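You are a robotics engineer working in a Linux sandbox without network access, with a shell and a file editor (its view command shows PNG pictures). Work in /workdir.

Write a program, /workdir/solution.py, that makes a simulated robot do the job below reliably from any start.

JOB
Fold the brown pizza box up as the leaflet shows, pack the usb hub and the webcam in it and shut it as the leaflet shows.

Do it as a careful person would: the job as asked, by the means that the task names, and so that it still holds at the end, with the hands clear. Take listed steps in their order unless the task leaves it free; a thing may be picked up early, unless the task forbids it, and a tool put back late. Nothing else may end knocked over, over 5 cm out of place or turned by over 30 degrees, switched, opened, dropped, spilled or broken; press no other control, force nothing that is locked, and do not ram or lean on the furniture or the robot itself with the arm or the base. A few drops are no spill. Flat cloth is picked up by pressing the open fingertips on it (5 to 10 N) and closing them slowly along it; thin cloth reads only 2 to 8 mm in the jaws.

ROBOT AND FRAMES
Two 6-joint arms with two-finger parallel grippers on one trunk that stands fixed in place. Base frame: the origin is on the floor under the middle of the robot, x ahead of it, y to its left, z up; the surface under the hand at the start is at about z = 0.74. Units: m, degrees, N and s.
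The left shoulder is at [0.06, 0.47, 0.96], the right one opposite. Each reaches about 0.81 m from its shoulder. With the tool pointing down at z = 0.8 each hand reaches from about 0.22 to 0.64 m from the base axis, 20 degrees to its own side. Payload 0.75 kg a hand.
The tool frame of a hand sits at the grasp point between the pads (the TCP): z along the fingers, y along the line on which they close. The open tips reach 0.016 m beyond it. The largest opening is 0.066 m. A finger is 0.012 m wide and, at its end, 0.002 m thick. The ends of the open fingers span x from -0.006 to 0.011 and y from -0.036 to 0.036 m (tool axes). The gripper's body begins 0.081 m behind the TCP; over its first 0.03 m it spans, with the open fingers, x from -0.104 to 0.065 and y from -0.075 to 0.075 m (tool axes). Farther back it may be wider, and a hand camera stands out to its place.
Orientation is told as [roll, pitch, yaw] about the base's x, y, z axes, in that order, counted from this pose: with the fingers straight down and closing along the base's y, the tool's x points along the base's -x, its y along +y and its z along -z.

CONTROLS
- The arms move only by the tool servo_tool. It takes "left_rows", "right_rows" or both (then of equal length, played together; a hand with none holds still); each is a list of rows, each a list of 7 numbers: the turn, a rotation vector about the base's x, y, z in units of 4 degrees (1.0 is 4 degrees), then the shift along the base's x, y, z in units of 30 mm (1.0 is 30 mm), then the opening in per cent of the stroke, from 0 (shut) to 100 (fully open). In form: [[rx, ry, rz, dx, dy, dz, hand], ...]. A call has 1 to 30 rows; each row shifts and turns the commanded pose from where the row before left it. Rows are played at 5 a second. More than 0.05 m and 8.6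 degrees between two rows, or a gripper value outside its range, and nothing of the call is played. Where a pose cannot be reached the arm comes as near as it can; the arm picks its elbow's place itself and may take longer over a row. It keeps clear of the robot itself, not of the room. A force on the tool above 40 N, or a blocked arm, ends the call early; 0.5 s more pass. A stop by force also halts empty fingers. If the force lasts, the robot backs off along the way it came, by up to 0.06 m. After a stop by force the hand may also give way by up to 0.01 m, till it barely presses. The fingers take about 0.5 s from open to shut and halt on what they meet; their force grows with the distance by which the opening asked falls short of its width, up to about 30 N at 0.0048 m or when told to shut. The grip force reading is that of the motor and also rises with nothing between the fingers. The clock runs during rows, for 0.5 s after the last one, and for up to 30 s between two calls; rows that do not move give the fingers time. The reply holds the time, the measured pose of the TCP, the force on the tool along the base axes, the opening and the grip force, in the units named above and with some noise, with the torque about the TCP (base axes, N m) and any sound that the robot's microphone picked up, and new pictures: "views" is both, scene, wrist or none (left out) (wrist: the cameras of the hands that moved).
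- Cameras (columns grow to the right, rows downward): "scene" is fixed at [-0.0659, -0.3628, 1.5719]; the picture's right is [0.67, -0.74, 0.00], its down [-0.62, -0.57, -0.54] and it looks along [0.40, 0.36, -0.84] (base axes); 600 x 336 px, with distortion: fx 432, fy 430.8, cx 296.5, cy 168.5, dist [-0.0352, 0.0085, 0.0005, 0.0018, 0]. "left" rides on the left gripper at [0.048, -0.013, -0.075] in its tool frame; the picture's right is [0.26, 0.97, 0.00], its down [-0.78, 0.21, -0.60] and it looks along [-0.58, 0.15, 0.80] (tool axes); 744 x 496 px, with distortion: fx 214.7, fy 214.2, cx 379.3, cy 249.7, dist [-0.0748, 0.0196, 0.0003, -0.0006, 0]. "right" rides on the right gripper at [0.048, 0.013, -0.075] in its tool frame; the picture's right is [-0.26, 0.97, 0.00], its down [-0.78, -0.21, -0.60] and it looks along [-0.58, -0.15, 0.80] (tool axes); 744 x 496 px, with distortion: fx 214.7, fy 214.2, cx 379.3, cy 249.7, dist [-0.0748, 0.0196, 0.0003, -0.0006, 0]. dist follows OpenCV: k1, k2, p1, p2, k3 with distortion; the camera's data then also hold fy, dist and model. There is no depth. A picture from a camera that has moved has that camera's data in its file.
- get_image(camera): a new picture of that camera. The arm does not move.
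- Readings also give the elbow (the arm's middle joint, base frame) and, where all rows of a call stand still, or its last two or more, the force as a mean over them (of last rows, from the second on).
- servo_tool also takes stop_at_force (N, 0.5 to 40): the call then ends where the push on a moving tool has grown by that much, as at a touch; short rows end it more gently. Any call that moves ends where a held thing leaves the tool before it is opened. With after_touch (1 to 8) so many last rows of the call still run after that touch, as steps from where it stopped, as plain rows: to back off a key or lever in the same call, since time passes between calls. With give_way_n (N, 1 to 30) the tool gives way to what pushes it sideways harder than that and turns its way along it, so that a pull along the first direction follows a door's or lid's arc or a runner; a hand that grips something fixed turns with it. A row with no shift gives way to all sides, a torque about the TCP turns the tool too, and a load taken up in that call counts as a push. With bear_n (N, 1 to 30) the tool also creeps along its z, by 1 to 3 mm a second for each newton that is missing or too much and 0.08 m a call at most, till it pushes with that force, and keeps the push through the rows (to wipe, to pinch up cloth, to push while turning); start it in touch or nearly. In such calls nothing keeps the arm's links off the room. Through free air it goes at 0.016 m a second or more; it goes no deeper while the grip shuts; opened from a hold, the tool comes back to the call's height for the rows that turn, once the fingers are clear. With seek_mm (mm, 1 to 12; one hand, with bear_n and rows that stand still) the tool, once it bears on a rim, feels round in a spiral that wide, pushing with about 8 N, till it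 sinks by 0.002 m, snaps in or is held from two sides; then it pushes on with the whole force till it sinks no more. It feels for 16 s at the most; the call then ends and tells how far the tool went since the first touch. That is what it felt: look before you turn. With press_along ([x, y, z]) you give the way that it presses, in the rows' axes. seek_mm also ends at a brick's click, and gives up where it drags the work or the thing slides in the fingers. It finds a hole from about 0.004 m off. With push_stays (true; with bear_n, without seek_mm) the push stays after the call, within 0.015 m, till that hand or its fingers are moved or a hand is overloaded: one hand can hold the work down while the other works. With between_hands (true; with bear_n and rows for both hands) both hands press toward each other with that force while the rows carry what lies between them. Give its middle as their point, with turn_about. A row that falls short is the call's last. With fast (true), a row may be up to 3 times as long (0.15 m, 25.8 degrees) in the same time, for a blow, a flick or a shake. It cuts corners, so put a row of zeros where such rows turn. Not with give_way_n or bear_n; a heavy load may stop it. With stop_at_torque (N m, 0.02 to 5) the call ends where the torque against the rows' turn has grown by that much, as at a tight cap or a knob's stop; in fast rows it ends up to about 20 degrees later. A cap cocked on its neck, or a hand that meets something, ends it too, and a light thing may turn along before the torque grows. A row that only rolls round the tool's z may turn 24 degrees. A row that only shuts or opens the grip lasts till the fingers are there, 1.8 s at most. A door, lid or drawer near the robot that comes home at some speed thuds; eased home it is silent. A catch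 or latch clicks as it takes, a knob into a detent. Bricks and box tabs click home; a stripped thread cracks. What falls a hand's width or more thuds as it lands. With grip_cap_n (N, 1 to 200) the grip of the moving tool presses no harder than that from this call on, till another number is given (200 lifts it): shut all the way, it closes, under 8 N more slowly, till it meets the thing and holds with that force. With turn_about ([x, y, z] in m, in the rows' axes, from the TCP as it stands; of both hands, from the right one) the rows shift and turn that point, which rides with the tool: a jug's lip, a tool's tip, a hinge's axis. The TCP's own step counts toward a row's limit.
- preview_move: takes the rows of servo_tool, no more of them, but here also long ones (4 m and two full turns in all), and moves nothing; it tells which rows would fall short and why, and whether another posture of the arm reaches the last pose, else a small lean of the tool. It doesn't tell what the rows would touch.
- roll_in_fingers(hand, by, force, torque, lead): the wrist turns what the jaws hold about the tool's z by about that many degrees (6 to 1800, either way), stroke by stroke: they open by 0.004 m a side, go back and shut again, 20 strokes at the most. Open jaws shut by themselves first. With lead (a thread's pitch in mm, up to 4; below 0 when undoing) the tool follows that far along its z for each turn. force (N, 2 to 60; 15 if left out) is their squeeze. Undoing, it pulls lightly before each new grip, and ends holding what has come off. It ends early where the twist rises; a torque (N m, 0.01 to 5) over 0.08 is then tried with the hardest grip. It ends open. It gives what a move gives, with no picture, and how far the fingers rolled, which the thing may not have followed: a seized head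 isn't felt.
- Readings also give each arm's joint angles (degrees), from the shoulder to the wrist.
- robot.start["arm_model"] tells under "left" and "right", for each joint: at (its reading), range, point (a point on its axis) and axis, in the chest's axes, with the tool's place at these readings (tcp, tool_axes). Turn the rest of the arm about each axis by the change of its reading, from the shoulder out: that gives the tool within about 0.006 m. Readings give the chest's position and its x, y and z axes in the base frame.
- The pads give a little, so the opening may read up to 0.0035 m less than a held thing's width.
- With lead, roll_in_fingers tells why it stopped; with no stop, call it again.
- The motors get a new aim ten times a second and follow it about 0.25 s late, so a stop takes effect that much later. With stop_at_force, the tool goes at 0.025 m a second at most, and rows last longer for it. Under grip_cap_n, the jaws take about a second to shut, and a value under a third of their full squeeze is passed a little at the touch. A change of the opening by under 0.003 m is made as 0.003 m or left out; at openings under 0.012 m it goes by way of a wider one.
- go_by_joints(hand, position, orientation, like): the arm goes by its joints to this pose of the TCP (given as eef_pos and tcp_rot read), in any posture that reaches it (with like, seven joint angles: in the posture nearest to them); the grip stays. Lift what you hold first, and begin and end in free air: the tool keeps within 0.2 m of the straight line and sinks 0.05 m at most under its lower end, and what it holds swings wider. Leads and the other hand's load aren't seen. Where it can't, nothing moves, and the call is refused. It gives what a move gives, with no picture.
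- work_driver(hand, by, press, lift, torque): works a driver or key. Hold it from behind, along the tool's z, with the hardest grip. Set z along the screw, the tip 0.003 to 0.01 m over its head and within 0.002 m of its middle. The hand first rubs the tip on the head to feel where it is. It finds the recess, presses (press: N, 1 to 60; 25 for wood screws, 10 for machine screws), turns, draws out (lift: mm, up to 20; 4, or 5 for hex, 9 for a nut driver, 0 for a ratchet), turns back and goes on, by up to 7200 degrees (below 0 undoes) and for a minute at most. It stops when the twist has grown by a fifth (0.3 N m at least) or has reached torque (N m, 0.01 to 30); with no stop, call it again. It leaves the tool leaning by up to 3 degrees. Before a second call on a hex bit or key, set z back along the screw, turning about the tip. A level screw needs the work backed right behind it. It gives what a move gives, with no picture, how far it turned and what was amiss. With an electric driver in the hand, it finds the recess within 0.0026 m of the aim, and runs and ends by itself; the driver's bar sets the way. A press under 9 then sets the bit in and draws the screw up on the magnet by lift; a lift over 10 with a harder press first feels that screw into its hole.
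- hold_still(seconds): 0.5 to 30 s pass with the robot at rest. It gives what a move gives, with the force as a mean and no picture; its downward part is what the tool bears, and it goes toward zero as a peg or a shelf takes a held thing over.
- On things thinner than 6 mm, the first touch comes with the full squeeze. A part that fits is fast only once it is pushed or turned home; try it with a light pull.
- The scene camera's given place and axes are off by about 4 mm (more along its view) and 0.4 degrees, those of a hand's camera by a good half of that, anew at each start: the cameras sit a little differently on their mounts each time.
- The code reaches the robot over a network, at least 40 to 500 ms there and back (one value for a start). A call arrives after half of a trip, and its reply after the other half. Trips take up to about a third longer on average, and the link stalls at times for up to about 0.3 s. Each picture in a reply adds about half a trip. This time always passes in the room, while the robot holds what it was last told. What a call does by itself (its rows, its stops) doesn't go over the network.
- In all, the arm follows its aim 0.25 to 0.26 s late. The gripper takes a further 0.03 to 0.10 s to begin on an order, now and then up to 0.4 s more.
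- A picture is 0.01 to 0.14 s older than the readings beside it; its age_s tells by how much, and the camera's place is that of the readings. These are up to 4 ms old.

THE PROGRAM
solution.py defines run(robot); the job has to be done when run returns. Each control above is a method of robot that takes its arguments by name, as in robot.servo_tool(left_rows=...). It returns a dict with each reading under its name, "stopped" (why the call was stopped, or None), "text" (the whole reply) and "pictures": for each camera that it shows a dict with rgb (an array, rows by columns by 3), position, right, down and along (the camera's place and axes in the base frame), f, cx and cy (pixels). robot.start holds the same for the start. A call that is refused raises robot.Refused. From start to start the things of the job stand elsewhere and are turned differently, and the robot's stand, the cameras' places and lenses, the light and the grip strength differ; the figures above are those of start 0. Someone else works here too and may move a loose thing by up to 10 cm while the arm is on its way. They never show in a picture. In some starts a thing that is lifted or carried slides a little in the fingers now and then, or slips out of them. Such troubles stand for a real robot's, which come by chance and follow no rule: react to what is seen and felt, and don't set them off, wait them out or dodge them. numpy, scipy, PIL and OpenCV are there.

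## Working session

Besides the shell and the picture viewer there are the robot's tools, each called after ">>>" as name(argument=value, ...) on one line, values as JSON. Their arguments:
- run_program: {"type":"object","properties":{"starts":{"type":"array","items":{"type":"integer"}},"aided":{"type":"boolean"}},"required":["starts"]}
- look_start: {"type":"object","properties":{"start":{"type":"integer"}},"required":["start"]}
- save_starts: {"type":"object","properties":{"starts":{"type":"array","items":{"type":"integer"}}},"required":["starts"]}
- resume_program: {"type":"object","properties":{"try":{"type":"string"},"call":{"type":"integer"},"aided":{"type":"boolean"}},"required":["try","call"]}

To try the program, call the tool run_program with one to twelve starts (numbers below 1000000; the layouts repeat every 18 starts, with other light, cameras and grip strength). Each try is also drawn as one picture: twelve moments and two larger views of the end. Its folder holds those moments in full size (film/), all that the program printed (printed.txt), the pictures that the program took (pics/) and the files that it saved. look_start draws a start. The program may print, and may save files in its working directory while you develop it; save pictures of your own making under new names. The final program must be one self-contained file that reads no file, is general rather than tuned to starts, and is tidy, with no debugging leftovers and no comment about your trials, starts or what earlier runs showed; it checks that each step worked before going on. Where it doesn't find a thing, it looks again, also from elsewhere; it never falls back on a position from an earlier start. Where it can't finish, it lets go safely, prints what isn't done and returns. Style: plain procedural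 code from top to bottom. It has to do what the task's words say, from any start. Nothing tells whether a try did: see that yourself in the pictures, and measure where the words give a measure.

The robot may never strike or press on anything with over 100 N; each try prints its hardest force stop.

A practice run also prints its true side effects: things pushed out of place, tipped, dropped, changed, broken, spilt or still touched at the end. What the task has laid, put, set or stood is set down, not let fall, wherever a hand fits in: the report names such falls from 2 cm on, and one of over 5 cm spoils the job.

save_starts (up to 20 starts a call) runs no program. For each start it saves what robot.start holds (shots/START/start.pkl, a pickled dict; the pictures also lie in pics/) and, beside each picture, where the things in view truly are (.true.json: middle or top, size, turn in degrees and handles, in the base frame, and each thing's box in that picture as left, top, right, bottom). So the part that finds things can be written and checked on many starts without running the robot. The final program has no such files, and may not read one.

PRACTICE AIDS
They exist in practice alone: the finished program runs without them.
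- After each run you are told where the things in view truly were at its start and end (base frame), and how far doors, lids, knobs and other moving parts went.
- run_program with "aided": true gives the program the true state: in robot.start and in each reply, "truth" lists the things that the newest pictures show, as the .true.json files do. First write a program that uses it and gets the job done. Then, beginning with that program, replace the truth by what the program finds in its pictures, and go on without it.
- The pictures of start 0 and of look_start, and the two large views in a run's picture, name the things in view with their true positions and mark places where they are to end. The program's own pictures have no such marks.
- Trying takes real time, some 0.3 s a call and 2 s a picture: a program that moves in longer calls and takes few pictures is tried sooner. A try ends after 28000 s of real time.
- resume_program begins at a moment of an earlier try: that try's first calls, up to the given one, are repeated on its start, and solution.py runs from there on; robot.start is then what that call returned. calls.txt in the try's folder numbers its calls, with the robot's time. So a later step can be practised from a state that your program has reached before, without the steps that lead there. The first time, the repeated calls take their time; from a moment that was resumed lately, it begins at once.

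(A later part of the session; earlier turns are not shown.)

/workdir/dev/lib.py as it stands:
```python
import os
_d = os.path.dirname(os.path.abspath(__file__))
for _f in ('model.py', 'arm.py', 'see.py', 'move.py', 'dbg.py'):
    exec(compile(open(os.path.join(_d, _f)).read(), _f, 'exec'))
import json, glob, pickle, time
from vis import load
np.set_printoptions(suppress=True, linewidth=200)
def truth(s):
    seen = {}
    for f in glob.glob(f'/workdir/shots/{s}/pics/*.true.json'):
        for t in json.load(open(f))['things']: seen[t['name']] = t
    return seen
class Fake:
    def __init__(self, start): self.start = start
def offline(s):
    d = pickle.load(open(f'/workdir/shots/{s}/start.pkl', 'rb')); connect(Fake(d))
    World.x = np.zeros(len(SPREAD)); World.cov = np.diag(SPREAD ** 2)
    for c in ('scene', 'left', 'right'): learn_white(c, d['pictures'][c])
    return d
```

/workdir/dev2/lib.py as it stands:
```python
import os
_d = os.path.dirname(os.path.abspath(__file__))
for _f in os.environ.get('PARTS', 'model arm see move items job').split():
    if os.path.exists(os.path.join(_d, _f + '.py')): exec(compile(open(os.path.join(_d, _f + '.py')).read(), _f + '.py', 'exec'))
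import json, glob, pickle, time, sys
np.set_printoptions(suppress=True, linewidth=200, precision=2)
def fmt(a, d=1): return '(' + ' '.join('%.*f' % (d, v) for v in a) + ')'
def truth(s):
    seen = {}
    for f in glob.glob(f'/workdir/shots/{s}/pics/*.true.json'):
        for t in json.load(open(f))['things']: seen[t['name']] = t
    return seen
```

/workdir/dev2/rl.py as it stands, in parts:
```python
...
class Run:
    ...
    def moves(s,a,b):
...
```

```bash
cd /workdir/dev2; cat items.py dbg.py build.sh x1.py; cat rl.py
```

```text
# ---------------------------------------------------------------- the things to pack

# Length, width and height in m, and the X of each one's place in the box.
ITEMS = {'usb hub': ((0.090, 0.034, 0.017), 27), 'webcam': ((0.074, 0.030, 0.019), -27)}
LOOKOUTS = [(0.36, -0.14, 0.98), (0.49, -0.17, 0.97), (0.30, -0.2, 0.97), (0.38, -0.28, 1.0), (0.33, -0.02, 0.97)]


def shade(view):
    """How light each pixel is, as a share of the brightest surfaces in its picture."""
    return view['light'] / np.percentile(view['light'], 92)


def likeness(view, name, strict):
    """How much each pixel has this item's colour (+1) or not (-1): teal for the hub, dark grey for the webcam."""
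    red, green, blue = np.moveaxis(view['balanced'], -1, 0)
    teal = (np.minimum(green, blue) - red) / (view['light'] + 15)
    if name == 'usb hub':
        like = np.minimum((teal - 0.11 - 0.2 * strict) / 0.07, (blue / (green + 1) - 0.75) / 0.1)
    else:
        like = np.minimum((0.58 - 0.3 * strict - shade(view)) / 0.08, (0.18 - np.maximum(teal, view['tint'] / (view['light'] + 8))) / 0.07)
    return cv2.morphologyEx(np.clip(like, -1, 1).astype(np.float32), cv2.MORPH_CLOSE, np.ones((5, 5))) * view['open']


def footprint(name, spot, margin=0.0):
    """Points that cover an item at this x, y and yaw."""
    length, width, _ = ITEMS[name][0]
    grid = np.array(np.meshgrid(np.linspace(-1, 1, 11) * (length / 2 + margin), np.linspace(-1, 1, 5) * (width / 2 + margin)))
    return grid.reshape(2, -1).T @ yawed(spot[2])[:2, :2].T + spot[:2]


def in_box_frame(points):
    return (points - world.x[:2]) @ yawed(world.x[2])[:2, :2] * 1000


def floor_under(spot):
    return TABLE + CARD * (np.abs(in_box_frame(np.array(spot[:2]))).max() < 80)


def outline_item(view, like, name, spot):
    """Refines an item's x, y and yaw till its outline holds the most of what looks like it."""
    cam, (length, width, height) = true_camera(view), ITEMS[name][0]
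    corners = np.array(block(-length / 2, length / 2, -width / 2, width / 2, 0.001, height - 0.001))

    def misfit(change):
        uv = project(cam, corners @ yawed(spot[2] + change[2]).T + (*(spot[:2] + change[:2] / 1000), floor_under(spot)))
        mask = np.zeros(like.shape, np.uint8)
        cv2.fillConvexPoly(mask, cv2.convexHull(np.round(uv * 16).astype(np.int32)), 255, cv2.LINE_AA, 4)
        return -float(np.vdot(mask, like))
    best = minimize(misfit, np.zeros(3), method='Nelder-Mead', options=dict(initial_simplex=np.r_[np.zeros((1, 3)), 4 * np.eye(3)], maxfev=90))
    return spot + best.x * (0.001, 0.001, 1)


def has_ring(view, spot):
    """Whether a dark thing at this spot is lighter in its middle, as the webcam is round its lens."""
    top = np.c_[footprint('webcam', spot, -0.005), np.full(55, floor_under(spot) + ITEMS['webcam'][0][2])]
    light = sample(view['light'], project(true_camera(view), top))
    middle = np.linalg.norm(top[:, :2] - spot[:2], axis=1) < 0.016
    return np.percentile(light[middle], 80) > 1.15 * np.median(light[~middle]) + 6


def patches(view, like, name):
    """The patches with an item's colour that have about its size: how badly each one fits, and its x, y and yaw."""
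    step, (length, width, height) = 0.002, ITEMS[name][0]
    flat = (table_map(view, like, TABLE + 0.6 * height, step) > 0.2).astype(np.uint8)
    flat = cv2.morphologyEx(cv2.morphologyEx(flat, cv2.MORPH_CLOSE, np.ones((5, 5))), cv2.MORPH_OPEN, np.ones((3, 3)))
    for patch in cv2.findContours(flat, cv2.RETR_LIST, cv2.CHAIN_APPROX_NONE)[0]:
        corners = cv2.boxPoints(cv2.minAreaRect(patch))[:, ::-1] * step - (0, 0.5)
        short, long = sorted(np.diff(corners[:3], axis=0), key=np.linalg.norm)
        size = np.array([np.linalg.norm(long) / length, np.linalg.norm(short) / width])
        x, y = corners.mean(0)
        filled = cv2.contourArea(patch) * step ** 2 / max(size.prod() * length * width, 1e-9)
        if 0.8 < size[0] < 1.4 and 0.7 < size[1] < 1.8 and filled > 0.65 and 0.16 < x < 0.72 and abs(y) < 0.42:
            yield np.abs(size - 1.05).sum() - 2 * filled, np.array([x, y, math.degrees(math.atan2(long[1], long[0]))])


def spot_item(view, name):
    """Where a picture shows an item on the table or in the box, as x, y and yaw, or None."""
    maps = [likeness(view, name, strict) for strict in (0, 0.5, 1)]
    found = [(misfit, spot, like) for like in maps for misfit, spot in patches(view, like, name)]
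    for _, spot, like in sorted(found, key=lambda patch: patch[0]):
        spot = outline_item(view, like, name, spot)
        if name == 'usb hub' or has_ring(view, spot):
            return spot
    return None


def find_item(name):
    """Looks for an item with the right hand's camera from one place after another, and with the scene camera."""
    for lookout in LOOKOUTS:
        hover('right', lookout, (1, 0, 0), see=True)
        for camera in ('right', 'scene'):
            spot = spot_item(views_of(camera)[0], name)
            if spot is not None:
                world.items[name] = spot
                return
    raise Trouble('the %s is not to be seen' % name)


def clears_platform(tip, R):
    points = tip + (np.concatenate(hand_parts(STROKE)) - TIP) @ R.T
    return np.max(points[:, ::2] - PLATFORM, axis=1).min() > 0.012


def grasp_at(spot, hold):
    """The station for an item at a spot; hold is the hand's lean along it and across it, and a turn by 0 or 180 degrees."""
    lean, slant, flip = hold
    R = yawed(spot[2] + flip) @ axes_of((*np.tan(np.radians([lean, slant])), -1), (1, 0, 0))
    return dict(tip=np.array([*spot[:2], floor_under(spot) + 0.004 + 0.016 * abs(math.tan(math.radians(slant)))]), axes=R)


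def can_grasp(spot, hold):
    station = grasp_at(spot, hold)
    postures = [posture_for('right', station['tip'] + lift * UP, station['axes']) for lift in (0, 0.08)]
    return clears_platform(station['tip'], station['axes']) and all(q is not None and q[2] > 0.45 and abs(q[5]) < 2.9 for q in postures)


def choose_hold(spot, goal):
    """The most upright hold that works for taking an item and for setting it down, with the mount away from the shoulder if it can be."""
    outward = heading(spot[2]) @ (spot[:2] - rig.arms['right'].points[1, :2]) > 0
    for slant, lean, flip in itertools.product((0, 7, -7, 14, -14, 20, -20), (10, 22), (0, 180) if outward else (180, 0)):
        if can_grasp(spot, (lean, slant, flip)) and can_grasp(goal, (lean, slant, 0)):
            return lean, slant, flip
    raise Trouble('an item lies out of reach')


def pick(name, goal):
    """Takes an item with the right hand, looking again on the way down. Gives the hold, or None if it missed."""
    width, steady = ITEMS[name][0][1] * 1000, 0
    for _ in range(8):
        spot = world.items[name]
        hold = choose_hold(spot, goal)
        station = grasp_at(spot, hold)
        above = UP * (0.035 if steady else 0.085)
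        rise = UP * max(0, TABLE + above[2] - aimed_tip('right')[0][2])
        go_free('right', [dict(shift=rise), dict(station, shift=above, swing=True, grip=width + 24)], see=True)
        seen = spot_item(views_of('right')[0], name)
        if seen is None:
            go_free('right', [dict(shift=0.05 * UP)])
            find_item(name)
        else:
            world.items[name] = seen
        steady = (steady + 1) * (seen is not None and np.linalg.norm(seen[:2] - spot[:2]) < (0.006 if steady else 0.02))
        if steady == 2:
            station = grasp_at(seen, hold)
            go('right', [dict(station, shift=0.022 * UP), station, dict(rows=1)], 0.05)
            go('right', [dict(grip=0), dict(rows=3)], grip_cap_n=15)
            return hold if 12 < opening('right') < width + 5 else None
    raise Trouble('the %s does not stay in its place' % name)


def let_go():
    go_free('right', [dict(grip=max(opening('right') + 12, 30), rows=3), dict(shift=0.03 * UP, speed=0.06), dict(shift=0.055 * UP)],
            grip_cap_n=200, see=True)


def bring(name, goal, there):
    """Carries an item to a spot and sets it down, till a look shows that it is there; goal is a function of the estimate."""
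    for _ in range(5):
        if there(world.items[name]):
            return
        hold = pick(name, goal())
        if hold is not None:
            station = grasp_at(goal(), (*hold[:2], 0))
            height = 0.07 if floor_under(goal()) > TABLE else 0.035
            go_free('right', [dict(shift=0.015 * UP, speed=0.05), dict(shift=(height - 0.015) * UP), dict(station, shift=height * UP, swing=True)], see=True)
            if opening('right') > 12:
                look('right')
                go_free('right', [dict(grasp_at(goal(), (*hold[:2], 0)), shift=0.022 * UP)], 0.08)
            if opening('right') > 12:
                go('right', [grasp_at(goal(), (*hold[:2], 0)), dict(rows=1)], 0.04)
        let_go()
        seen = spot_item(look('right')[0], name)
        if seen is None:
            find_item(name)
        else:
            world.items[name] = seen
    if not there(world.items[name]):
        raise Trouble('the %s could not be moved' % name)


def in_the_way(name, spot):
    """Whether an item lies where the blank will be slid, or where the right hand works before it."""
    points = footprint(name, spot, 0.012)
    for x, y, yaw in [*np.linspace(world.x[BOX], SPOTS['side+'], 6), SPOTS['side-'], SPOTS['front']]:
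        local = (points - (x, y)) @ yawed(yaw)[:2, :2]
        if np.any(label_at(local) >= 0):
            return True
    return bool(np.any((np.abs(local[:, 0] - 0.01) < 0.03) & (local[:, 1] > -0.23)))


def free_spot(name):
    """The roomiest spot near by on the bare table where an item is not in the way."""
    bare = 0
    for lookout in LOOKOUTS[:3]:
        hover('right', lookout, (1, 0, 0), see=True)
        view = views_of('right')[0]
        bare = np.maximum(bare, table_map(view, ((shade(view) > 0.6) & (np.ptp(view['balanced'], axis=2) < 0.15 * view['light'])) * view['open']))
    bare = cv2.medianBlur((bare > 0.5).astype(np.uint8), 3)

    def cells(points):
        return np.round((points + (0, 0.5)) / 0.004).astype(np.int32)
    cv2.fillConvexPoly(bare, cv2.convexHull(cells(footprint(name, world.items[name], 0.016))[:, ::-1].copy()), 1)
    room = cv2.distanceTransform(bare, cv2.DIST_L2, 5) * 0.004
    spots = [np.array([x, y, 0]) for x in np.arange(0.28, 0.53, 0.01) for y in np.arange(-0.27, -0.11, 0.01)]
    choices = [(min(room[tuple(cells(footprint(name, s)).T)].min(), 0.035) + 0.05 * s[1], k) for k, s in enumerate(spots)
               if not in_the_way(name, s + (0, 0.008, 0))]
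    if not choices or max(choices)[0] < 0:
        raise Trouble('there is no room for the %s' % name)
    return spots[max(choices)[1]]


def make_room():
    for name in ITEMS:
        find_item(name)
    for name in sorted(ITEMS, key=lambda name: world.items[name][1]):
        if in_the_way(name, world.items[name]):
            goal = free_spot(name)
            bring(name, lambda: goal, lambda spot: not in_the_way(name, spot))


def packed(name, spot):
    """Whether an item lies in the box, clear of the wings, the flap and the other item's place."""
    x, y = in_box_frame(footprint(name, spot)).T
    x = x * np.sign(ITEMS[name][1])
    return x.min() > -2 and x.max() < 66 and y.min() > -63 and y.max() < 70


def pack():
    park('left')
    for name, (_, x) in ITEMS.items():
        find_item(name)
        bring(name, lambda: np.array([*at(x, -3, 0)[:2], world.x[2] + 90]), lambda spot: packed(name, spot))


# ================================================================ development only
import pickle, zlib, base64, traceback, time, sys
DBG = SimpleNamespace(n=0, looks=0, truth={}, last={}, log=[], start=None, depth=0, post=None, step=0, stale=set(), cpu=0)
PARTS = {'front wall': 'front', 'wall top': 'top', 'inner wall': 'inner', 'back wall': 'back', 'lid': 'lid', 'lid flap': 'flap',
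         'right side': 'side+', 'left side': 'side-', 'right front ear': 'fear+', 'left front ear': 'fear-',
         'right back ear': 'bear+', 'left back ear': 'bear-', 'right lid wing': 'wing+', 'left lid wing': 'wing-'}


def fmt(a, d=1):
    return '(' + ' '.join('%.*f' % (d, v) for v in a) + ')'


def in_box(p):
    return yawed(world.x[2]).T @ (p - at(0, 0, 0)) * 1000


def true_state(reply):
    out, t = {}, reply.get('truth') or []
    for thing in (t['things'] if isinstance(t, dict) else t):
        n = thing['name'][16:]
        if thing['name'].startswith('brown pizza box') and n in PARTS: out[PARTS[n]] = thing['now']
        if thing['name'] in ITEMS: out[thing['name']] = (*thing['centre'], thing['yaw'], thing.get('tilt', 0))
        if thing['name'] == 'brown pizza box': out['box'] = (*thing['centre'], thing['yaw'], thing['tilt'])
    return out


def where():
    return '/'.join(f.name for f in traceback.extract_stack() if f.name in globals() and f.name not in ('run', 'persist', 'where', 'play', 'go', 'go_free', 'estimate', 'look', 'job', 'approach', 'hover', 'spot_item', 'go_both', 'main'))[-46:]


class Counted:
    def __init__(self, robot):
        self.robot, self.start, self.Refused = robot, robot.start, robot.Refused
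        DBG.truth = true_state(robot.start)

    def __getattr__(self, name):
        def call(**kw):
            try:
                r = getattr(self.robot, name)(**kw)
            except self.Refused as e:
                print('!! refused', str(e)[:200]); raise
            DBG.n += 1
            if name != 'get_image': DBG.truth = {}
            if r.get('pictures'): DBG.truth = dict(DBG.truth, **true_state(r))
            if name != 'get_image':
                DBG.log.append(dict(kind='move', call=DBG.n, where=where(), reply={k: v for k, v in r.items() if k not in ('pictures', 'truth')}, x=world.x.copy(),
                                    hands={h: dict(aim=rig.aim[h], force=rig.force[h], grip=rig.grip[h]) for h in HANDS if h + '_rows' in kw}))
                if r.get('stopped') and 'left the tool' not in r['stopped']: print('!! #%d stop %s: %s' % (DBG.n, where(), r['stopped'][:160]))
                for l in r['text'].split('\n'):
                    if 'heard' in l and ('thud' in l or VERBOSE): print('   #%d' % DBG.n, l[:100])
            return r
        return call


def slim(views):
    return [dict({k: w for k, w in v.items() if k not in ('rgb', 'balanced', 'tint', 'light', 'open', 'card', 'q', 'mount')}, crc=zlib.crc32(np.ascontiguousarray(v['rgb']).tobytes())) for v in views]


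def readings():
    return {k: v for k, v in rig.reply.items() if k not in ('pictures', 'truth', 'text')}


_estimate, _look, _spot_item, _back_off, _persist = estimate, look, spot_item, back_off, persist


def estimate(views, moved=None, searched=False, **expected):
    before, t0 = (world.x.copy(), world.cov.copy()), time.process_time()
    result = _estimate(views, moved, searched, **expected)
    DBG.looks += 1; DBG.cpu += time.process_time() - t0
    DBG.log.append(dict(kind='look', call=DBG.n, n=DBG.looks, where=where(), before=before, x=world.x.copy(), truth=DBG.truth, views=slim(views), reply=readings(),
                        args=dict(moved=moved, searched=searched, **expected), result=result))
    if result[0] <= LOST and result[1] >= 25 or searched and DBG.step: print(' ? #%d L%d %s %s share %.2f/%d%s' % (DBG.n, DBG.looks, where(), ''.join(v['name'][0] for v in views), *result, ' searched' * searched))
    return result


def look(*cameras, moved=None, **expected):
    views = _look(*cameras, moved=moved, **expected)
    t, notes = DBG.truth, []
    for h in HINGES:
        if h in t and h in expected and abs(t[h] - fold(h)) > (5 if h != 'top' else 9) or h in t and abs(t[h] - fold(h)) > 12:
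            notes.append('%s %.0f TRUE %.0f%s' % (h, fold(h), t[h], '' if h in expected else '~'))
            if GUARD and abs(t[h] - fold(h)) > GUARD: doubt(slot(h), 1.5, t[h])
    if 'box' in t and (np.hypot(*(world.x[:2] - t['box'][:2])) > 0.012 or abs(world.x[2] - t['box'][3]) > 3 or t['box'][4] > 2):
        notes.append('box %s TRUE %s' % (fmt(world.x[:3] * (1000, 1000, 1), 0), fmt(np.array(t['box']) * (1000, 1000, 1000, 1, 1), 0)))
        if GUARD and np.hypot(*(world.x[:2] - t['box'][:2])) > 0.02: doubt(BOX, (0.003, 0.003, 1), (*t['box'][:2], t['box'][3]))
    if notes: print(' ! #%d L%d %s %s' % (DBG.n, DBG.looks, where()[-28:], '; '.join(notes)))
    if VERBOSE and expected: print('   #%d L%d %s %s' % (DBG.n, DBG.looks, where()[-20:], ' '.join('%s %.0f/%.0f' % (h, fold(h), t.get(h, np.nan)) for h in expected)))
    return views


def spot_item(view, name):
    spot, t = _spot_item(view, name), DBG.truth.get(name)
    DBG.log.append(dict(kind='item', call=DBG.n, where=where(), name=name, x=world.x.copy(), truth=DBG.truth, views=slim([view]), reply=readings(), spot=spot))
    if t and spot is not None and (np.hypot(*(spot[:2] - t[:2])) > 0.014 or abs((spot[2] - t[3] + 90) % 180 - 90) > 6 or t[4] > 3) or VERBOSE > 1:
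        print(' ! #%d %s %s %s TRUE %s' % (DBG.n, name, view['name'], None if spot is None else fmt(spot * (1000, 1000, 1), 0), t and fmt(np.array(t) * (1000, 1000, 1000, 1, 1), 0)))
    return spot


def back_off():
    print('!! #%d TROUBLE' % DBG.n, sys.exc_info()[1], '@', '/'.join(f.name for f in traceback.extract_tb(sys.exc_info()[2]))[-70:])
    if STOP_AT_TROUBLE: raise SystemExit
    _back_off()


def checkpoint(name):
    state = dict(dbg={k: getattr(DBG, k) for k in ('n', 'looks', 'start', 'step')}, world=vars(world),
                 rig={k: v for k, v in vars(rig).items() if k not in ('robot', 'reply', 'arms')}, reply=readings())
    pickle.dump(state, open('cp_%s.pkl' % name, 'wb'))


def persist(step, hinges):
    DBG.step = [s[1] for s in STEPS].index(step)
    checkpoint(DBG.step); n, k = DBG.n, len(DBG.log)
    if DBG.step > LAST_STEP: raise SystemExit
    _persist(step, hinges)
    seen = {}
    for e in DBG.log[k:]:
        if e['kind'] == 'look': seen.update(e['truth'])
    pries = sum(1 for e in DBG.log[k:] if e['kind'] == 'look' and e['where'].endswith('start_fold') and not e['args']['searched'])
    print('%d %s #%d-%d %s%s' % (DBG.step, step.__name__[:9], n, DBG.n, ' '.join('%s %.0f/%.0f' % (h, fold(h), seen.get(h, np.nan)) for h in hinges), ' pries %d' % pries if pries else ''))


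job = run


def run(robot):
    try:
        if BLOB:
            state = pickle.loads(base64.b64decode(BLOB))
            vars(DBG).update(state['dbg']); vars(world).update(state['world']); vars(rig).update(state['rig'])
            rig.arms = {h: read_chain(DBG.start, h) for h in HANDS}
            rig.robot, rig.reply = Counted(robot), dict(state['reply'], **{k: v for k, v in robot.start.items() if k != 'pictures'})
            for _, step, hinges in STEPS[DBG.step:]: persist(step, hinges)
        else:
            DBG.start = {k: robot.start[k] for k in ('arm_model', 'chest position', 'chest axes')}
            job(Counted(robot))
    except SystemExit:
        pass
    except Exception:
        print(traceback.format_exc()[-900:])
    print('cpu %.0f of %.0f' % (DBG.cpu, time.process_time()))
    pickle.dump(dict(start=DBG.start, log=DBG.log, white=world.white), open('log.pkl', 'wb'))


GUARD, VERBOSE, STOP_AT_TROUBLE, LAST_STEP = 8, 0, False, 99
#!/bin/bash
# build.sh ['python settings'] ; CP=runs/x/cp_N.pkl embeds a checkpoint ; FINAL=1 leaves dbg out
cd /workdir/dev2; cat model.py arm.py see.py move.py items.py job.py > ../solution.py
if [ -z "$FINAL" ]; then cat dbg.py >> ../solution.py; echo "$1" >> ../solution.py
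if [ -n "$CP" ]; then python3 -c "
import base64,pickle,glob
b=open(glob.glob('/workdir/$CP')[0],'rb').read(); open('/workdir/solution.py','a').write('\nBLOB = %r\n' % base64.b64encode(b).decode()); print('resume at call', pickle.loads(b)['dbg']['n'])"
else echo "BLOB = None" >> ../solution.py; fi; fi
python3 -c "import ast;ast.parse(open('/workdir/solution.py').read())"
def tell(tag):
    t=DBG.truth; tip=fingertip('left',box_way(0,1))
    print(tag,'back %.1f lid %.1f flap %.1f'%tuple(t.get(k,np.nan) for k in('back','lid','flap')),'tilt',t.get('box',[0]*5)[4],'ears',t.get('bear+'),t.get('bear-'),'sides',t.get('side+'),t.get('side-'),fmt(in_box(tip),0),rig.reply['left_contact_force'])
def raise_lid():
    def edge(back):
        tilt = back + min(9, back) + fold('flap')
        return lid_end(back, min(9, back)) + 42.3 * heading(tilt) + 1.5 * heading(tilt - 90), heading(max(55, tilt))
    def station(back, away=0):
        (point, ramp), slack = edge(back), (edge(0)[0][1] - 2.5) / heading(55)[1]
        return pose(0, *(point - np.interp(back, (15, 60), (slack, 22)) * ramp + (away - 2, 0)), (0, 30), (1, 0), (0, 1), 46)
    hold_tray(28, 18)
    start_fold('left', 'flap', 4)
    approach('left', station(0, 12), 46, back=0.03)
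    for bs in ([0],[1,2],[4,7],[10,14],[18,23],[28,33],[38,43],[48,53]):
        go('left', [station(0,12)]*(bs==[0])+[station(b) for b in bs], 0.05 if bs[-1]<15 else .1, see=True); rig.robot.get_image(camera='scene'); tell(bs[-1])
    raise SystemExit
STEPS[6]=('',raise_lid,())
"""run-log access: from rl import *; R=Run('066_start3'); R.views(entry) restores the state and gives the views"""
import sys; sys.path.insert(0,'/workdir/dev2')
import lib; from lib import *
import zlib
from PIL import Image
class Run:
    def __init__(s,name):
        s.dir=sorted(glob.glob(f'/workdir/runs/{name}*'))[0]; d=pickle.load(open(s.dir+'/log.pkl','rb')); s.log=d['log']; s.d=d; s.crc=None; s.use()
    def use(s):
        rig.arms={h:read_chain(s.d['start'],h) for h in HANDS}; world.white=s.d['white']
    def file(s,v):
        if s.crc is None:
            c=s.dir+'/crc.pkl'
            if not os.path.exists(c): pickle.dump({zlib.crc32(np.ascontiguousarray(np.array(Image.open(f).convert('RGB'))).tobytes()):f for f in glob.glob(s.dir+'/pics/*.png')},open(c,'wb'))
            s.crc=pickle.load(open(c,'rb'))
        return s.crc[v['crc']]
    def views(s,e):
        s.use(); rig.reply=e['reply']
        world.x,world.cov=(e['before'][0].copy(),e['before'][1].copy()) if 'before' in e else (e['x'].copy(),np.diag(SPREAD**2))
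        return [prepare(v['name'],dict(v,rgb=np.array(Image.open(s.file(v)).convert('RGB')))) for v in e['views']]
    def look(s,n): return next(e for e in s.log if e['kind']=='look' and e['n']==n)
    def moves(s,a,b):
        s.use()
        for e in s.log:
            if not a<=e['call']<=b: continue
            if e['kind']=='move':
                rig.reply=e['reply']; world.x=e['x']; o='#%d %s %.0f'%(e['call'],e['where'][-20:],e['reply']['clock'])
                for h,v in e['hands'].items():
                    t,R=tip_now(h); ta,Ra=tip_at(h,v['aim']); B=yawed(world.x[2]).T
                    o+=' %s tip%s off%s rot%s F%s/%s w%.1f'%(h[0],fmt(B@(t-at(0,0,0))*1000,0),fmt(B@(t-ta)*1000,0),fmt(np.degrees(B@rotvec(R@Ra.T)),1),fmt(B@e['reply'][h+'_contact_force'],0),fmt(B@v['force'],0),opening(h))
                print(o,*[l[:40] for l in e['reply']['text'].split('\n') if 'heard' in l],(e['reply']['stopped'] or '')[:60])
            elif e['kind']=='look':
                t=e['truth']; print('   L%d %s %.2f/%d box%s%s'%(e['n'],''.join(v['name'][0] for v in e['views']),*e['result'],fmt(e['x'][:3]*(1000,1000,1),0),fmt(np.array(t['box'])[[0,1,3,4]]*(1000,1000,1,1),0) if 'box' in t else ''),
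                    ' '.join('%s %.0f/%.0f'%(h,e['x'][slot(h)],t.get(h,np.nan)) for h in HINGES if h in e['args'] or abs(t.get(h,np.nan)-e['x'][slot(h)])>5))
            else:
                t=e['truth'].get(e['name']); print('   item',e['name'],e['views'][0]['name'],None if e['spot'] is None else fmt(e['spot']*(1000,1000,1),0),t and fmt(np.array(t)*(1000,1000,1000,1,1),0),s.file(e['views'][0])[-13:])
def draw(view,colour=(0,255,0)):
    im=np.ascontiguousarray(view['rgb'][...,::-1]).copy(); im=np.clip(im*(190/world.white[view['name']][::-1]),0,255).astype(np.uint8)
    im[view['open']<.5]=im[view['open']<.5]//2+np.array([40,0,0],np.uint8)
    e=match_edges(true_camera(view),frames_now(),3)
    for uv,k,s in zip(e.uv,e.kind,e.sure): cv2.circle(im,tuple(int(round(a)) for a in uv),2 if k==0 else 1,(0,255,0) if s>.5 else (0,0,255),-1)
    return im
def show(ims,cols=2,w=640):
    ims=[cv2.resize(i,(w,w*2//3),interpolation=cv2.INTER_AREA) for i in ims]; ims+=[ims[0]*0]*(-len(ims)%cols)
    cv2.imwrite('/workdir/my/a.png',np.vstack([np.hstack(ims[i:i+cols]) for i in range(0,len(ims),cols)]))
if __name__=='__main__':
    R=Run(sys.argv[1])
    if sys.argv[2]=='L':
        ims=[]
        for n in sys.argv[3:]:
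            e=R.look(int(n)); vs=R.views(e); world.x=e['x']; ims+=[draw(v) for v in vs]
        show(ims)
    else: R.moves(int(sys.argv[2]),int(sys.argv[3]))
```

```bash
cd /workdir/dev2; sed -n '/^def stand_up/,/^def tuck_back_ears/p' job.py; cat /workdir/runs/068_start5/printed.txt; ls /workdir/runs/068_start5/ /workdir/runs/068_start5/pics | head -60
```

```text
def stand_up(side):
    for attempt in range(7):
        if fold(side) > 82:
            return
        if fold(side) < 25:
            start_fold('left', side, 3)
        else:
            aim_at('left', lambda: straddle(side), STROKE, 0.07)
        lift_side(side)
        if fold(side) > 45:
            overbend_side(side, 149, 10 + 3 * attempt)
        else:
            go_free('left', [dict(force=NO_FORCE, rows=2), dict(back=0.05)], 0.06, see=True)
            look('left', **{side: 8})
    raise Trouble('a side wall does not stand')


def raise_sides():
    for side, way in (('side+', 1), ('side-', -1)):
        if fold(side) < 82:
            place_blank(SPOTS[side])
            if rig.holds['left']:
                withdraw('left', 0.12)
            hold_down('right', -15 * way, -63, -41)
            slide('right', SPOTS[side], 3 * way)
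            stand_up(side)
            withdraw('right', 0.06)


# ---------------------------------------------------------------- the ears

EAR_LEAN = {-1: -28, 1: 12}


def ear_signs(ear):
    return (1 if '+' in ear else -1), (1 if 'bear' in ear else -1)


def ear_station(ear, angle):
    """The outer fingertip low down on its arc round an ear's crease; toward the end the jaws shut and the hand leans inward."""
    (s, e), (c, n), (along, across) = ear_signs(ear), heading(87), heading(angle)
    up, inward, onward = np.array([s * c, 0, n]), np.array([-s * n, 0, c]), np.array([0, e, 0])
    behind = across * onward - along * inward
    tip = (s * 81.5, e * 78.1, 1.5) + 14 * up + 44 * (along * onward + across * inward) + (2 + 5 * across) * behind
    gap, lean = np.interp(angle, (0, 80, 102, 130), (STROKE, 28, 28, 0)), np.interp(angle, (110, 160), (0, 24))
    return pose(*tip, (-s * lean, EAR_LEAN[e]), (0, 1), (s, 0), gap)


def tuck_ear(hand, ear):
    """Pushes an ear round its crease, and then sets its side wall upright again."""
    (s, e), side = ear_signs(ear), 'side' + ear[-1]

    def start():
        angle = min(fold(ear), 60)
        outward = max(0, 9 - 60 * heading(angle)[1] + 44 * heading(angle - 18)[1]) if angle < 0 else 0
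        return dict(ear_station(ear, angle - 18), shift=box_way(s * outward / 1000, 0))
    for attempt in range(4):
        if fold(ear) > 76:
            return
        aim_at(hand, start, STROKE, 0.06)
        look(hand, **{ear: fold(ear)})
        arc = [ear_station(ear, angle) for angle in [*np.arange(min(fold(ear), 60) - 7, 162, 11), 162]]
        go(hand, [start()] + arc + [dict(rows=8 + 10 * attempt)])
        home = [ear_station(ear, angle) for angle in range(147, 55, -15)] + [dict(back=0.06)]
        nudge = [pose(s * x, e * 50, z, (0, EAR_LEAN[e]), (0, 1), (s, 0), 50) for x, z in ((100, 65), (100, 36), (79, 36), (94, 36), (94, 70))]
        go_free(hand, home + nudge, 0.08, see=True)
        look(hand, **{side: 87, ear: 83})
    raise Trouble('an ear does not stay folded')


def tuck_front_ears():
    hold_down('left', -15, 55, 42)
    slide('left', SPOTS['front'])
    tuck_ear('right', 'fear+')
    tuck_ear('right', 'fear-')


def tuck_back_ears():
0 back nan lid -0.0 flap 7.6 tilt 0 ears None 87.9 sides 88.8 89.7 (-0 326 2) [-1.3, 2.9, 3.2]
2 back nan lid 2.2 flap 9.4 tilt 0 ears None 87.9 sides 88.8 89.7 (1 325 19) [4.2, 1.6, -6.6]
7 back nan lid 6.8 flap 10.8 tilt 0 ears None 87.9 sides 88.8 89.7 (1 318 57) [-0.6, 1.0, -6.3]
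14 back nan lid 10.9 flap 11.4 tilt 0 ears None 87.9 sides 88.8 89.7 (1 306 93) [0.5, 0.2, -6.4]
23 back nan lid 16.1 flap 13.7 tilt 0 ears None 87.9 sides 88.8 89.7 (2 288 125) [0.5, 1.4, -6.0]
33 back nan lid 26.2 flap 13.7 tilt 1 ears None 87.9 sides 88.8 89.7 (1 260 157) [-0.4, 0.8, -6.2]
43 back nan lid 36.7 flap 13.6 tilt 1 ears 89.0 87.9 sides 88.8 89.7 (1 227 182) [1.0, -0.2, -4.0]
53 back nan lid 47.2 flap 13.6 tilt 0 ears 89.0 87.9 sides 88.8 89.7 (1 192 198) [-5.3, 3.1, -1.8]
cpu 0 of 3
/workdir/runs/068_start5/:
calls.txt
cp_6.pkl
film
film.png
log.pkl
pics
printed.txt
solution.py

/workdir/runs/068_start5/pics:
177_left.json
177_left.png
178_left.json
178_left.png
184_left.json
184_left.png
187_left.json
187_left.png
188_scene.json
188_scene.png
189_left.json
189_left.png
190_scene.json
190_scene.png
191_left.json
191_left.png
192_scene.json
192_scene.png
193_left.json
193_left.png
194_scene.json
194_scene.png
195_left.json
195_left.png
196_scene.json
196_scene.png
197_left.json
197_left.png
198_scene.json
198_scene.png
199_left.json
199_left.png
200_scene.json
200_scene.png
201_left.json
201_left.png
202_scene.json
202_scene.png
```

```bash
cd /workdir/runs/068_start5; python3 /workdir/dev/tile.py 2 700 pics/200_scene.png pics/202_scene.png pics/197_left.png pics/201_left.png; ls film; ls /workdir/my | tail -3; cat /workdir/dev/tile.py
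```

```text
00_0s.png
01_23s.png
02_48s.png
03_91s.png
04_126s.png
05_172s.png
06_216s.png
07_277s.png
08_350s.png
09_472s.png
10_479s.png
11_485s.png
rect.npy
scenes0.png
scenes1.png
import sys, cv2, numpy as np
# tile.py cols width files...
cols, w = int(sys.argv[1]), int(sys.argv[2]); ims = []
for f in sys.argv[3:]:
    im = cv2.imread(f)
    if im is None: continue
    if not f.endswith('.jpg'): im = np.clip(im * 1.5, 0, 255).astype(np.uint8)
    if 'left' in f or 'right' in f: im = cv2.rotate(im, cv2.ROTATE_180)
    im = cv2.resize(im, (w, int(w * im.shape[0] / im.shape[1])), interpolation=cv2.INTER_AREA if w < im.shape[1] else cv2.INTER_CUBIC)
    cv2.putText(im, f.split('/')[-1][:-4], (5, 18), 0, 0.6, (0, 255, 255), 2); ims.append(im)
h = max(i.shape[0] for i in ims); ims = [np.pad(i, ((0, h - i.shape[0]), (0, 0), (0, 0))) for i in ims]
ims += [ims[0] * 0] * (-len(ims) % cols)
cv2.imwrite('/workdir/my/a.png', np.vstack([np.hstack(ims[i:i + cols]) for i in range(0, len(ims), cols)]))
```

View /workdir/my/a.png

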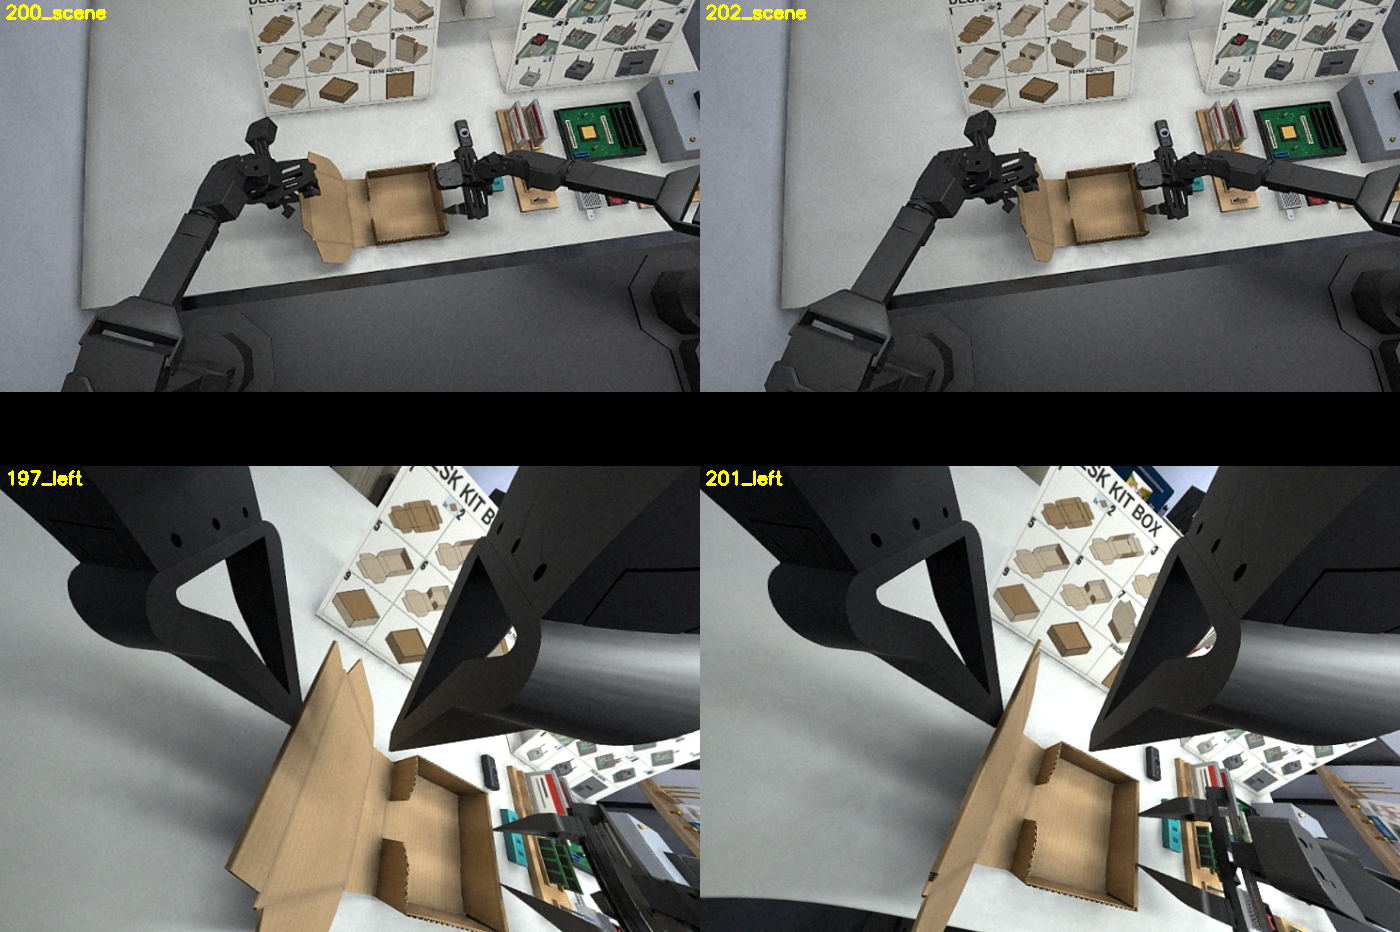

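```bash
cd /workdir/dev2; cat ../runs/067_start9/printed.txt | cut -c1-220; python3 - <<'E'
import sys; sys.path.insert(0,'.')
from rl import *
for name in ('067_start9','067_start3','067_start5','066_start0'):
    R=Run(name); c=[e['call'] for e in R.log if e['kind']=='move' and e['where'].endswith('roll_front')]
    print(name); R.moves(c[2],c[0]+8)
E
```

```text
0 survey #0-4 
1 make_room #4-6 
 ? #19 L14 raise_sides/hold_down/aim_at r share 0.36/193
 ? #20 L16 raise_sides/hold_down/aim_at sr share 0.79/322 searched
 ! #41 L23 sides/stand_up/overbend_side fear+ 0 TRUE -32~; bear+ 0 TRUE -32~
 ! #41 L24 sides/stand_up/overbend_side fear+ -10 TRUE -32
 ! #43 L25 raise_sides/hold_down/aim_at fear+ -10 TRUE -32~
 ! #44 L26 raise_sides/hold_down fear+ -10 TRUE -32~
 ! #45 L27 raise_sides/slide fear+ -10 TRUE -32~
 ! #46 L28 raise_sides/slide fear+ -10 TRUE -32~
 ! #48 L29 s/stand_up/start_fold/aim_at fear+ -10 TRUE -32~
 ! #54 L30 se_sides/stand_up/start_fold fear+ -10 TRUE -32~; side- 7 TRUE 0
 ! #55 L31 ise_sides/stand_up/lift_side fear+ -10 TRUE -32~
 ! #63 L32 sides/stand_up/overbend_side fear+ -10 TRUE -32~; fear- 0 TRUE -18~; bear- 0 TRUE -18~
 ! #63 L33 sides/stand_up/overbend_side fear+ -10 TRUE -32~; fear- -10 TRUE -18
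2 raise_sid #6-64 side+ 92/92 side- 89/89 pries 2
 ! #66 L34 _front_ears/hold_down/aim_at fear+ -16 TRUE -32~
 ! #67 L35 tuck_front_ears/hold_down fear+ -16 TRUE -32~
 ! #68 L36 tuck_front_ears/slide fear+ -16 TRUE -32~
 ! #70 L37 k_front_ears/tuck_ear/aim_at fear+ -16 TRUE -32~
3 tuck_fron #64-77 fear+ 86/86 fear- 85/87
 ! #85 L44 fold_front/start_fold inner 0 TRUE 6
 ! #91 L45 fold_front/start_fold inner 3 TRUE 10
 ! #108 L48 fold_front/roll_front top 49 TRUE 32; inner 53 TRUE 68
!! #111 stop fold_front/roll_front: stopped in row 21 (right hand): the force on the tool passed its limit at 40 N (the readings are from after the stop); the commanded pose is now the measured on
!! #111 TROUBLE a move was cut short: stopped in row 21 (right hand): the force on the tool passed its limit at 40 N (the readings are from after the stop); the commanded pose is now the measured one @ persist/fold_front
cpu 33 of 46
067_start9
#103 old_front/roll_front 336 r tip(7 -69 18) off(-3 -5 -8) rot(-0.9 -0.1 -0.4) F(-5 -9 4)/(0 0 -3) w43.2 
#104 old_front/roll_front 337 r tip(6 -72 14) off(-4 -0 -1) rot(-0.3 -0.2 0.2) F(4 9 0)/(0 0 -1) w26.0 
#105 old_front/roll_front 339 r tip(6 -77 12) off(-4 1 1) rot(-0.4 -0.6 0.2) F(6 14 1)/(0 0 0) w8.0 
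#106 old_front/roll_front 341 r tip(6 -77 12) off(-4 1 1) rot(-0.0 -0.7 0.3) F(3 22 4)/(0 -10 0) w8.8 
#107 old_front/roll_front 342 r tip(6 -79 11) off(-4 -1 -0) rot(0.1 -0.9 0.2) F(-1 16 9)/(0 -10 -10) w8.8 
#108 oll_front/leave_wall 345 r tip(7 -83 82) off(-3 -5 -9) rot(-1.2 0.0 -0.2) F(2 2 -4)/(0 0 0) w33.2 
   L48 r 0.69/62 box(349 95 -2)(352 96 -1 0) front 49/52 top 49/32 inner 53/68
#109 uck_front_ears/slide 352 l tip(-21 66 7) off(-1 1 3) rot(0.6 -0.4 -0.2) F(7 -6 9)/(0 0 -15) w54.0 
067_start3
#118 old_front/roll_front 362 r tip(5 -66 20) off(-5 -2 -6) rot(0.2 0.1 -0.0) F(-6 -9 5)/(0 0 -3) w43.0 
#119 old_front/roll_front 364 r tip(4 -71 14) off(-6 1 -2) rot(0.7 -0.1 0.8) F(7 15 2)/(0 0 -1) w23.9 
#120 old_front/roll_front 365 r tip(4 -73 14) off(-6 5 3) rot(1.3 -0.3 0.8) F(6 13 3)/(0 0 0) w17.6 
#121 old_front/roll_front 367 r tip(4 -74 14) off(-6 4 3) rot(1.4 -0.3 0.8) F(-1 14 1)/(0 -10 0) w18.1 
#122 old_front/roll_front 369 r tip(4 -74 14) off(-6 4 3) rot(1.4 -0.4 0.7) F(1 18 14)/(0 -10 -10) w17.8 
#123 oll_front/leave_wall 371 r tip(8 -81 78) off(-2 -3 -13) rot(-0.5 0.3 0.6) F(1 1 -4)/(0 0 0) w32.8 
   L45 r 0.65/46 box(355 96 -2)(350 99 -2 0) front 99/90 top 87/78 inner 109/101 fear+ 83/90
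#124 fold_front/withdraw 380 l tip(-17 126 84) off(1 -0 5) rot(-0.0 -0.3 -0.2) F(5 -3 -6)/(0 0 0) w54.0 
067_start5
#116 old_front/roll_front 367 r tip(9 -68 22) off(-1 -4 -5) rot(-0.3 -0.1 0.1) F(-5 -8 5)/(0 0 -3) w43.2 
#117 old_front/roll_front 369 r tip(8 -71 16) off(-2 1 0) rot(0.4 -0.5 0.5) F(7 13 1)/(0 0 -1) w25.9 
#118 old_front/roll_front 371 r tip(8 -77 16) off(-2 1 5) rot(0.3 -0.6 0.6) F(2 5 5)/(0 0 0) w8.1 
#119 old_front/roll_front 372 r tip(8 -77 15) off(-2 1 4) rot(0.5 -0.7 0.7) F(3 20 4)/(-0 -10 0) w8.9 
#120 old_front/roll_front 374 r tip(9 -78 15) off(-1 0 4) rot(0.8 -0.9 0.6) F(-2 13 12)/(-0 -10 -10) w9.2 heard: click, click 
#121 oll_front/leave_wall 377 r tip(10 -82 82) off(0 -4 -9) rot(-0.9 -0.0 0.4) F(1 3 -5)/(0 0 0) w33.2 
   L48 r 0.70/57 box(349 94 -2)(346 97 -1 0) front 98/90 top 86/80 inner 108/99
#122 fold_front/withdraw 384 l tip(-14 126 81) off(1 0 2) rot(-0.1 -0.1 0.2) F(4 -2 -5)/(0 0 0) w53.7 
066_start0
#79 old_front/roll_front 272 r tip(9 -67 24) off(-1 -3 -3) rot(-0.5 -0.1 0.0) F(-4 -8 5)/(0 0 -3) w43.5 
#80 old_front/roll_front 274 r tip(7 -72 16) off(-3 1 1) rot(0.1 -0.0 0.4) F(8 13 1)/(0 0 -1) w25.5 
#81 old_front/roll_front 276 r tip(6 -75 16) off(-4 3 5) rot(0.5 -0.3 0.6) F(4 8 4)/(0 0 0) w13.9 
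#82 old_front/roll_front 277 r tip(7 -78 14) off(-3 0 3) rot(0.3 -0.5 0.8) F(-0 16 1)/(-0 -10 0) w9.0 
#83 old_front/roll_front 279 r tip(8 -78 13) off(-2 -0 2) rot(0.2 -0.6 0.7) F(-2 13 11)/(-0 -10 -10) w9.0 heard: click, click 
#84 oll_front/leave_wall 282 r tip(9 -83 83) off(-1 -5 -8) rot(-0.8 0.2 0.5) F(0 3 -5)/(0 0 0) w33.3 
   L39 r 0.87/69 box(351 97 -2)(346 101 -2 0) front 87/90 top 82/80 inner 98/99
#85 fold_front/withdraw 290 l tip(-17 123 83) off(0 -3 4) rot(-0.0 -0.1 0.4) F(6 -2 -5)/(0 0 0) w60.0 
```

```bash
cd /workdir/dev2; python3 - <<'E'
import sys; sys.path.insert(0,'.')
from rl import *
for name in ('067_start3','067_start9','067_start5','066_start0'):
    R=Run(name)
    print(name,[(e['call'],e['where'][-12:],l[:60]) for e in R.log if e['kind']=='move' for l in e['reply']['text'].split('\n') if 'heard' in l])
R=Run('067_start3')
e=[e for e in R.log if e['kind']=='move' and e['call']==123][0]; print(e['reply']['text'][:900]); print(list(e['reply']))
for e in R.log:
    if e['kind']=='look' and 123<=e['call']<=140: print(e['call'],{k:e['truth'].get(k) for k in ('front','top','inner')})
E
ls /workdir/runs | tail -12
```

```text
067_start3 [(131, 'rs/hold_tray', 'heard: click, click')]
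067_start9 []
067_start5 [(120, 't/roll_front', 'heard: click, click')]
066_start0 [(83, 't/roll_front', 'heard: click, click')]
clock: 371.4
left_eef_pos: [0.3346, 0.1675, 0.7641]
left_tcp_rot: [-5.2, -42.2, -86.7]
left_contact_force: [2.0, -2.3, 18.1]
left_moment: [-0.1, -0.17, 0.12]
left_gripper_width: 0.0542
left_gripper_force: 0.5
left_joint angles: [30.5, 31.5, 0.0, 124.2, 86.8, 37.4, -136.7]
left_elbow: [0.2391, 0.365, 1.1851]
right_eef_pos: [0.3583, 0.0137, 0.8363]
right_tcp_rot: [0.5, 3.4, -0.7]
right_contact_force: [1.4, 1.3, -4.3]
right_moment: [0.17, -0.13, 0.04]
right_gripper_width: 0.0328
right_gripper_force: 0.1
right_joint angles: [57.2, 54.0, 0.0, 46.1, 3.2, 81.4, 57.4]
right_elbow: [0.2099, -0.237, 1.088]
right joints allow a turn about the tool's z of: [110.0, -230.0]
chest position: [-0.0, -0.0001, 0.9601]
chest axes: [[1.0, 0.0, 0.0002], [0.0, 1.0, 0.0001], [-0.0002, -0.0001, 1.0]]
['stopped', 'text', 'clock', 'left_eef_pos', 'left_tcp_rot', 'left_contact_force', 'left_moment', 'left_gripper_width', 'left_gripper_force', 'left_joint angles', 'left_elbow', 'right_eef_pos', 'right_tcp_rot', 'right_contact_force', 'right_moment', 'right_gripper_width', 'right_gripper_force', 'right_joint angles', 'right_elbow', "right joints allow a turn about the tool's z of", 'chest position', 'chest axes']
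123 {'front': 89.6, 'top': 77.9, 'inner': 101.2}
125 {'front': 89.6, 'top': 78.4, 'inner': 100.7}
126 {'front': 89.6, 'top': 78.4, 'inner': 100.7}
128 {'front': 89.7, 'top': 79.0, 'inner': 101.4}
129 {'front': 89.6, 'top': 78.9, 'inner': 100.2}
130 {'front': 89.6, 'top': 78.9, 'inner': 100.2}
131 {'front': 90.5, 'top': 80.4, 'inner': 98.7}
133 {'front': 90.5, 'top': 80.4, 'inner': 98.7}
133 {'front': 90.5, 'top': 80.4, 'inner': 98.7}
136 {'front': 90.5, 'top': 80.4, 'inner': 98.7}
137 {'front': 90.5, 'top': 80.4, 'inner': 98.6}
137 {'front': 90.5, 'top': 80.4, 'inner': 98.6}
140 {'front': 90.5, 'top': 80.5, 'inner': 98.6}
062_start12
063_start12
064_start12
065_start12
066_start0
066_start3
066_start9
067_start3
067_start5
067_start7
067_start9
068_start5
```

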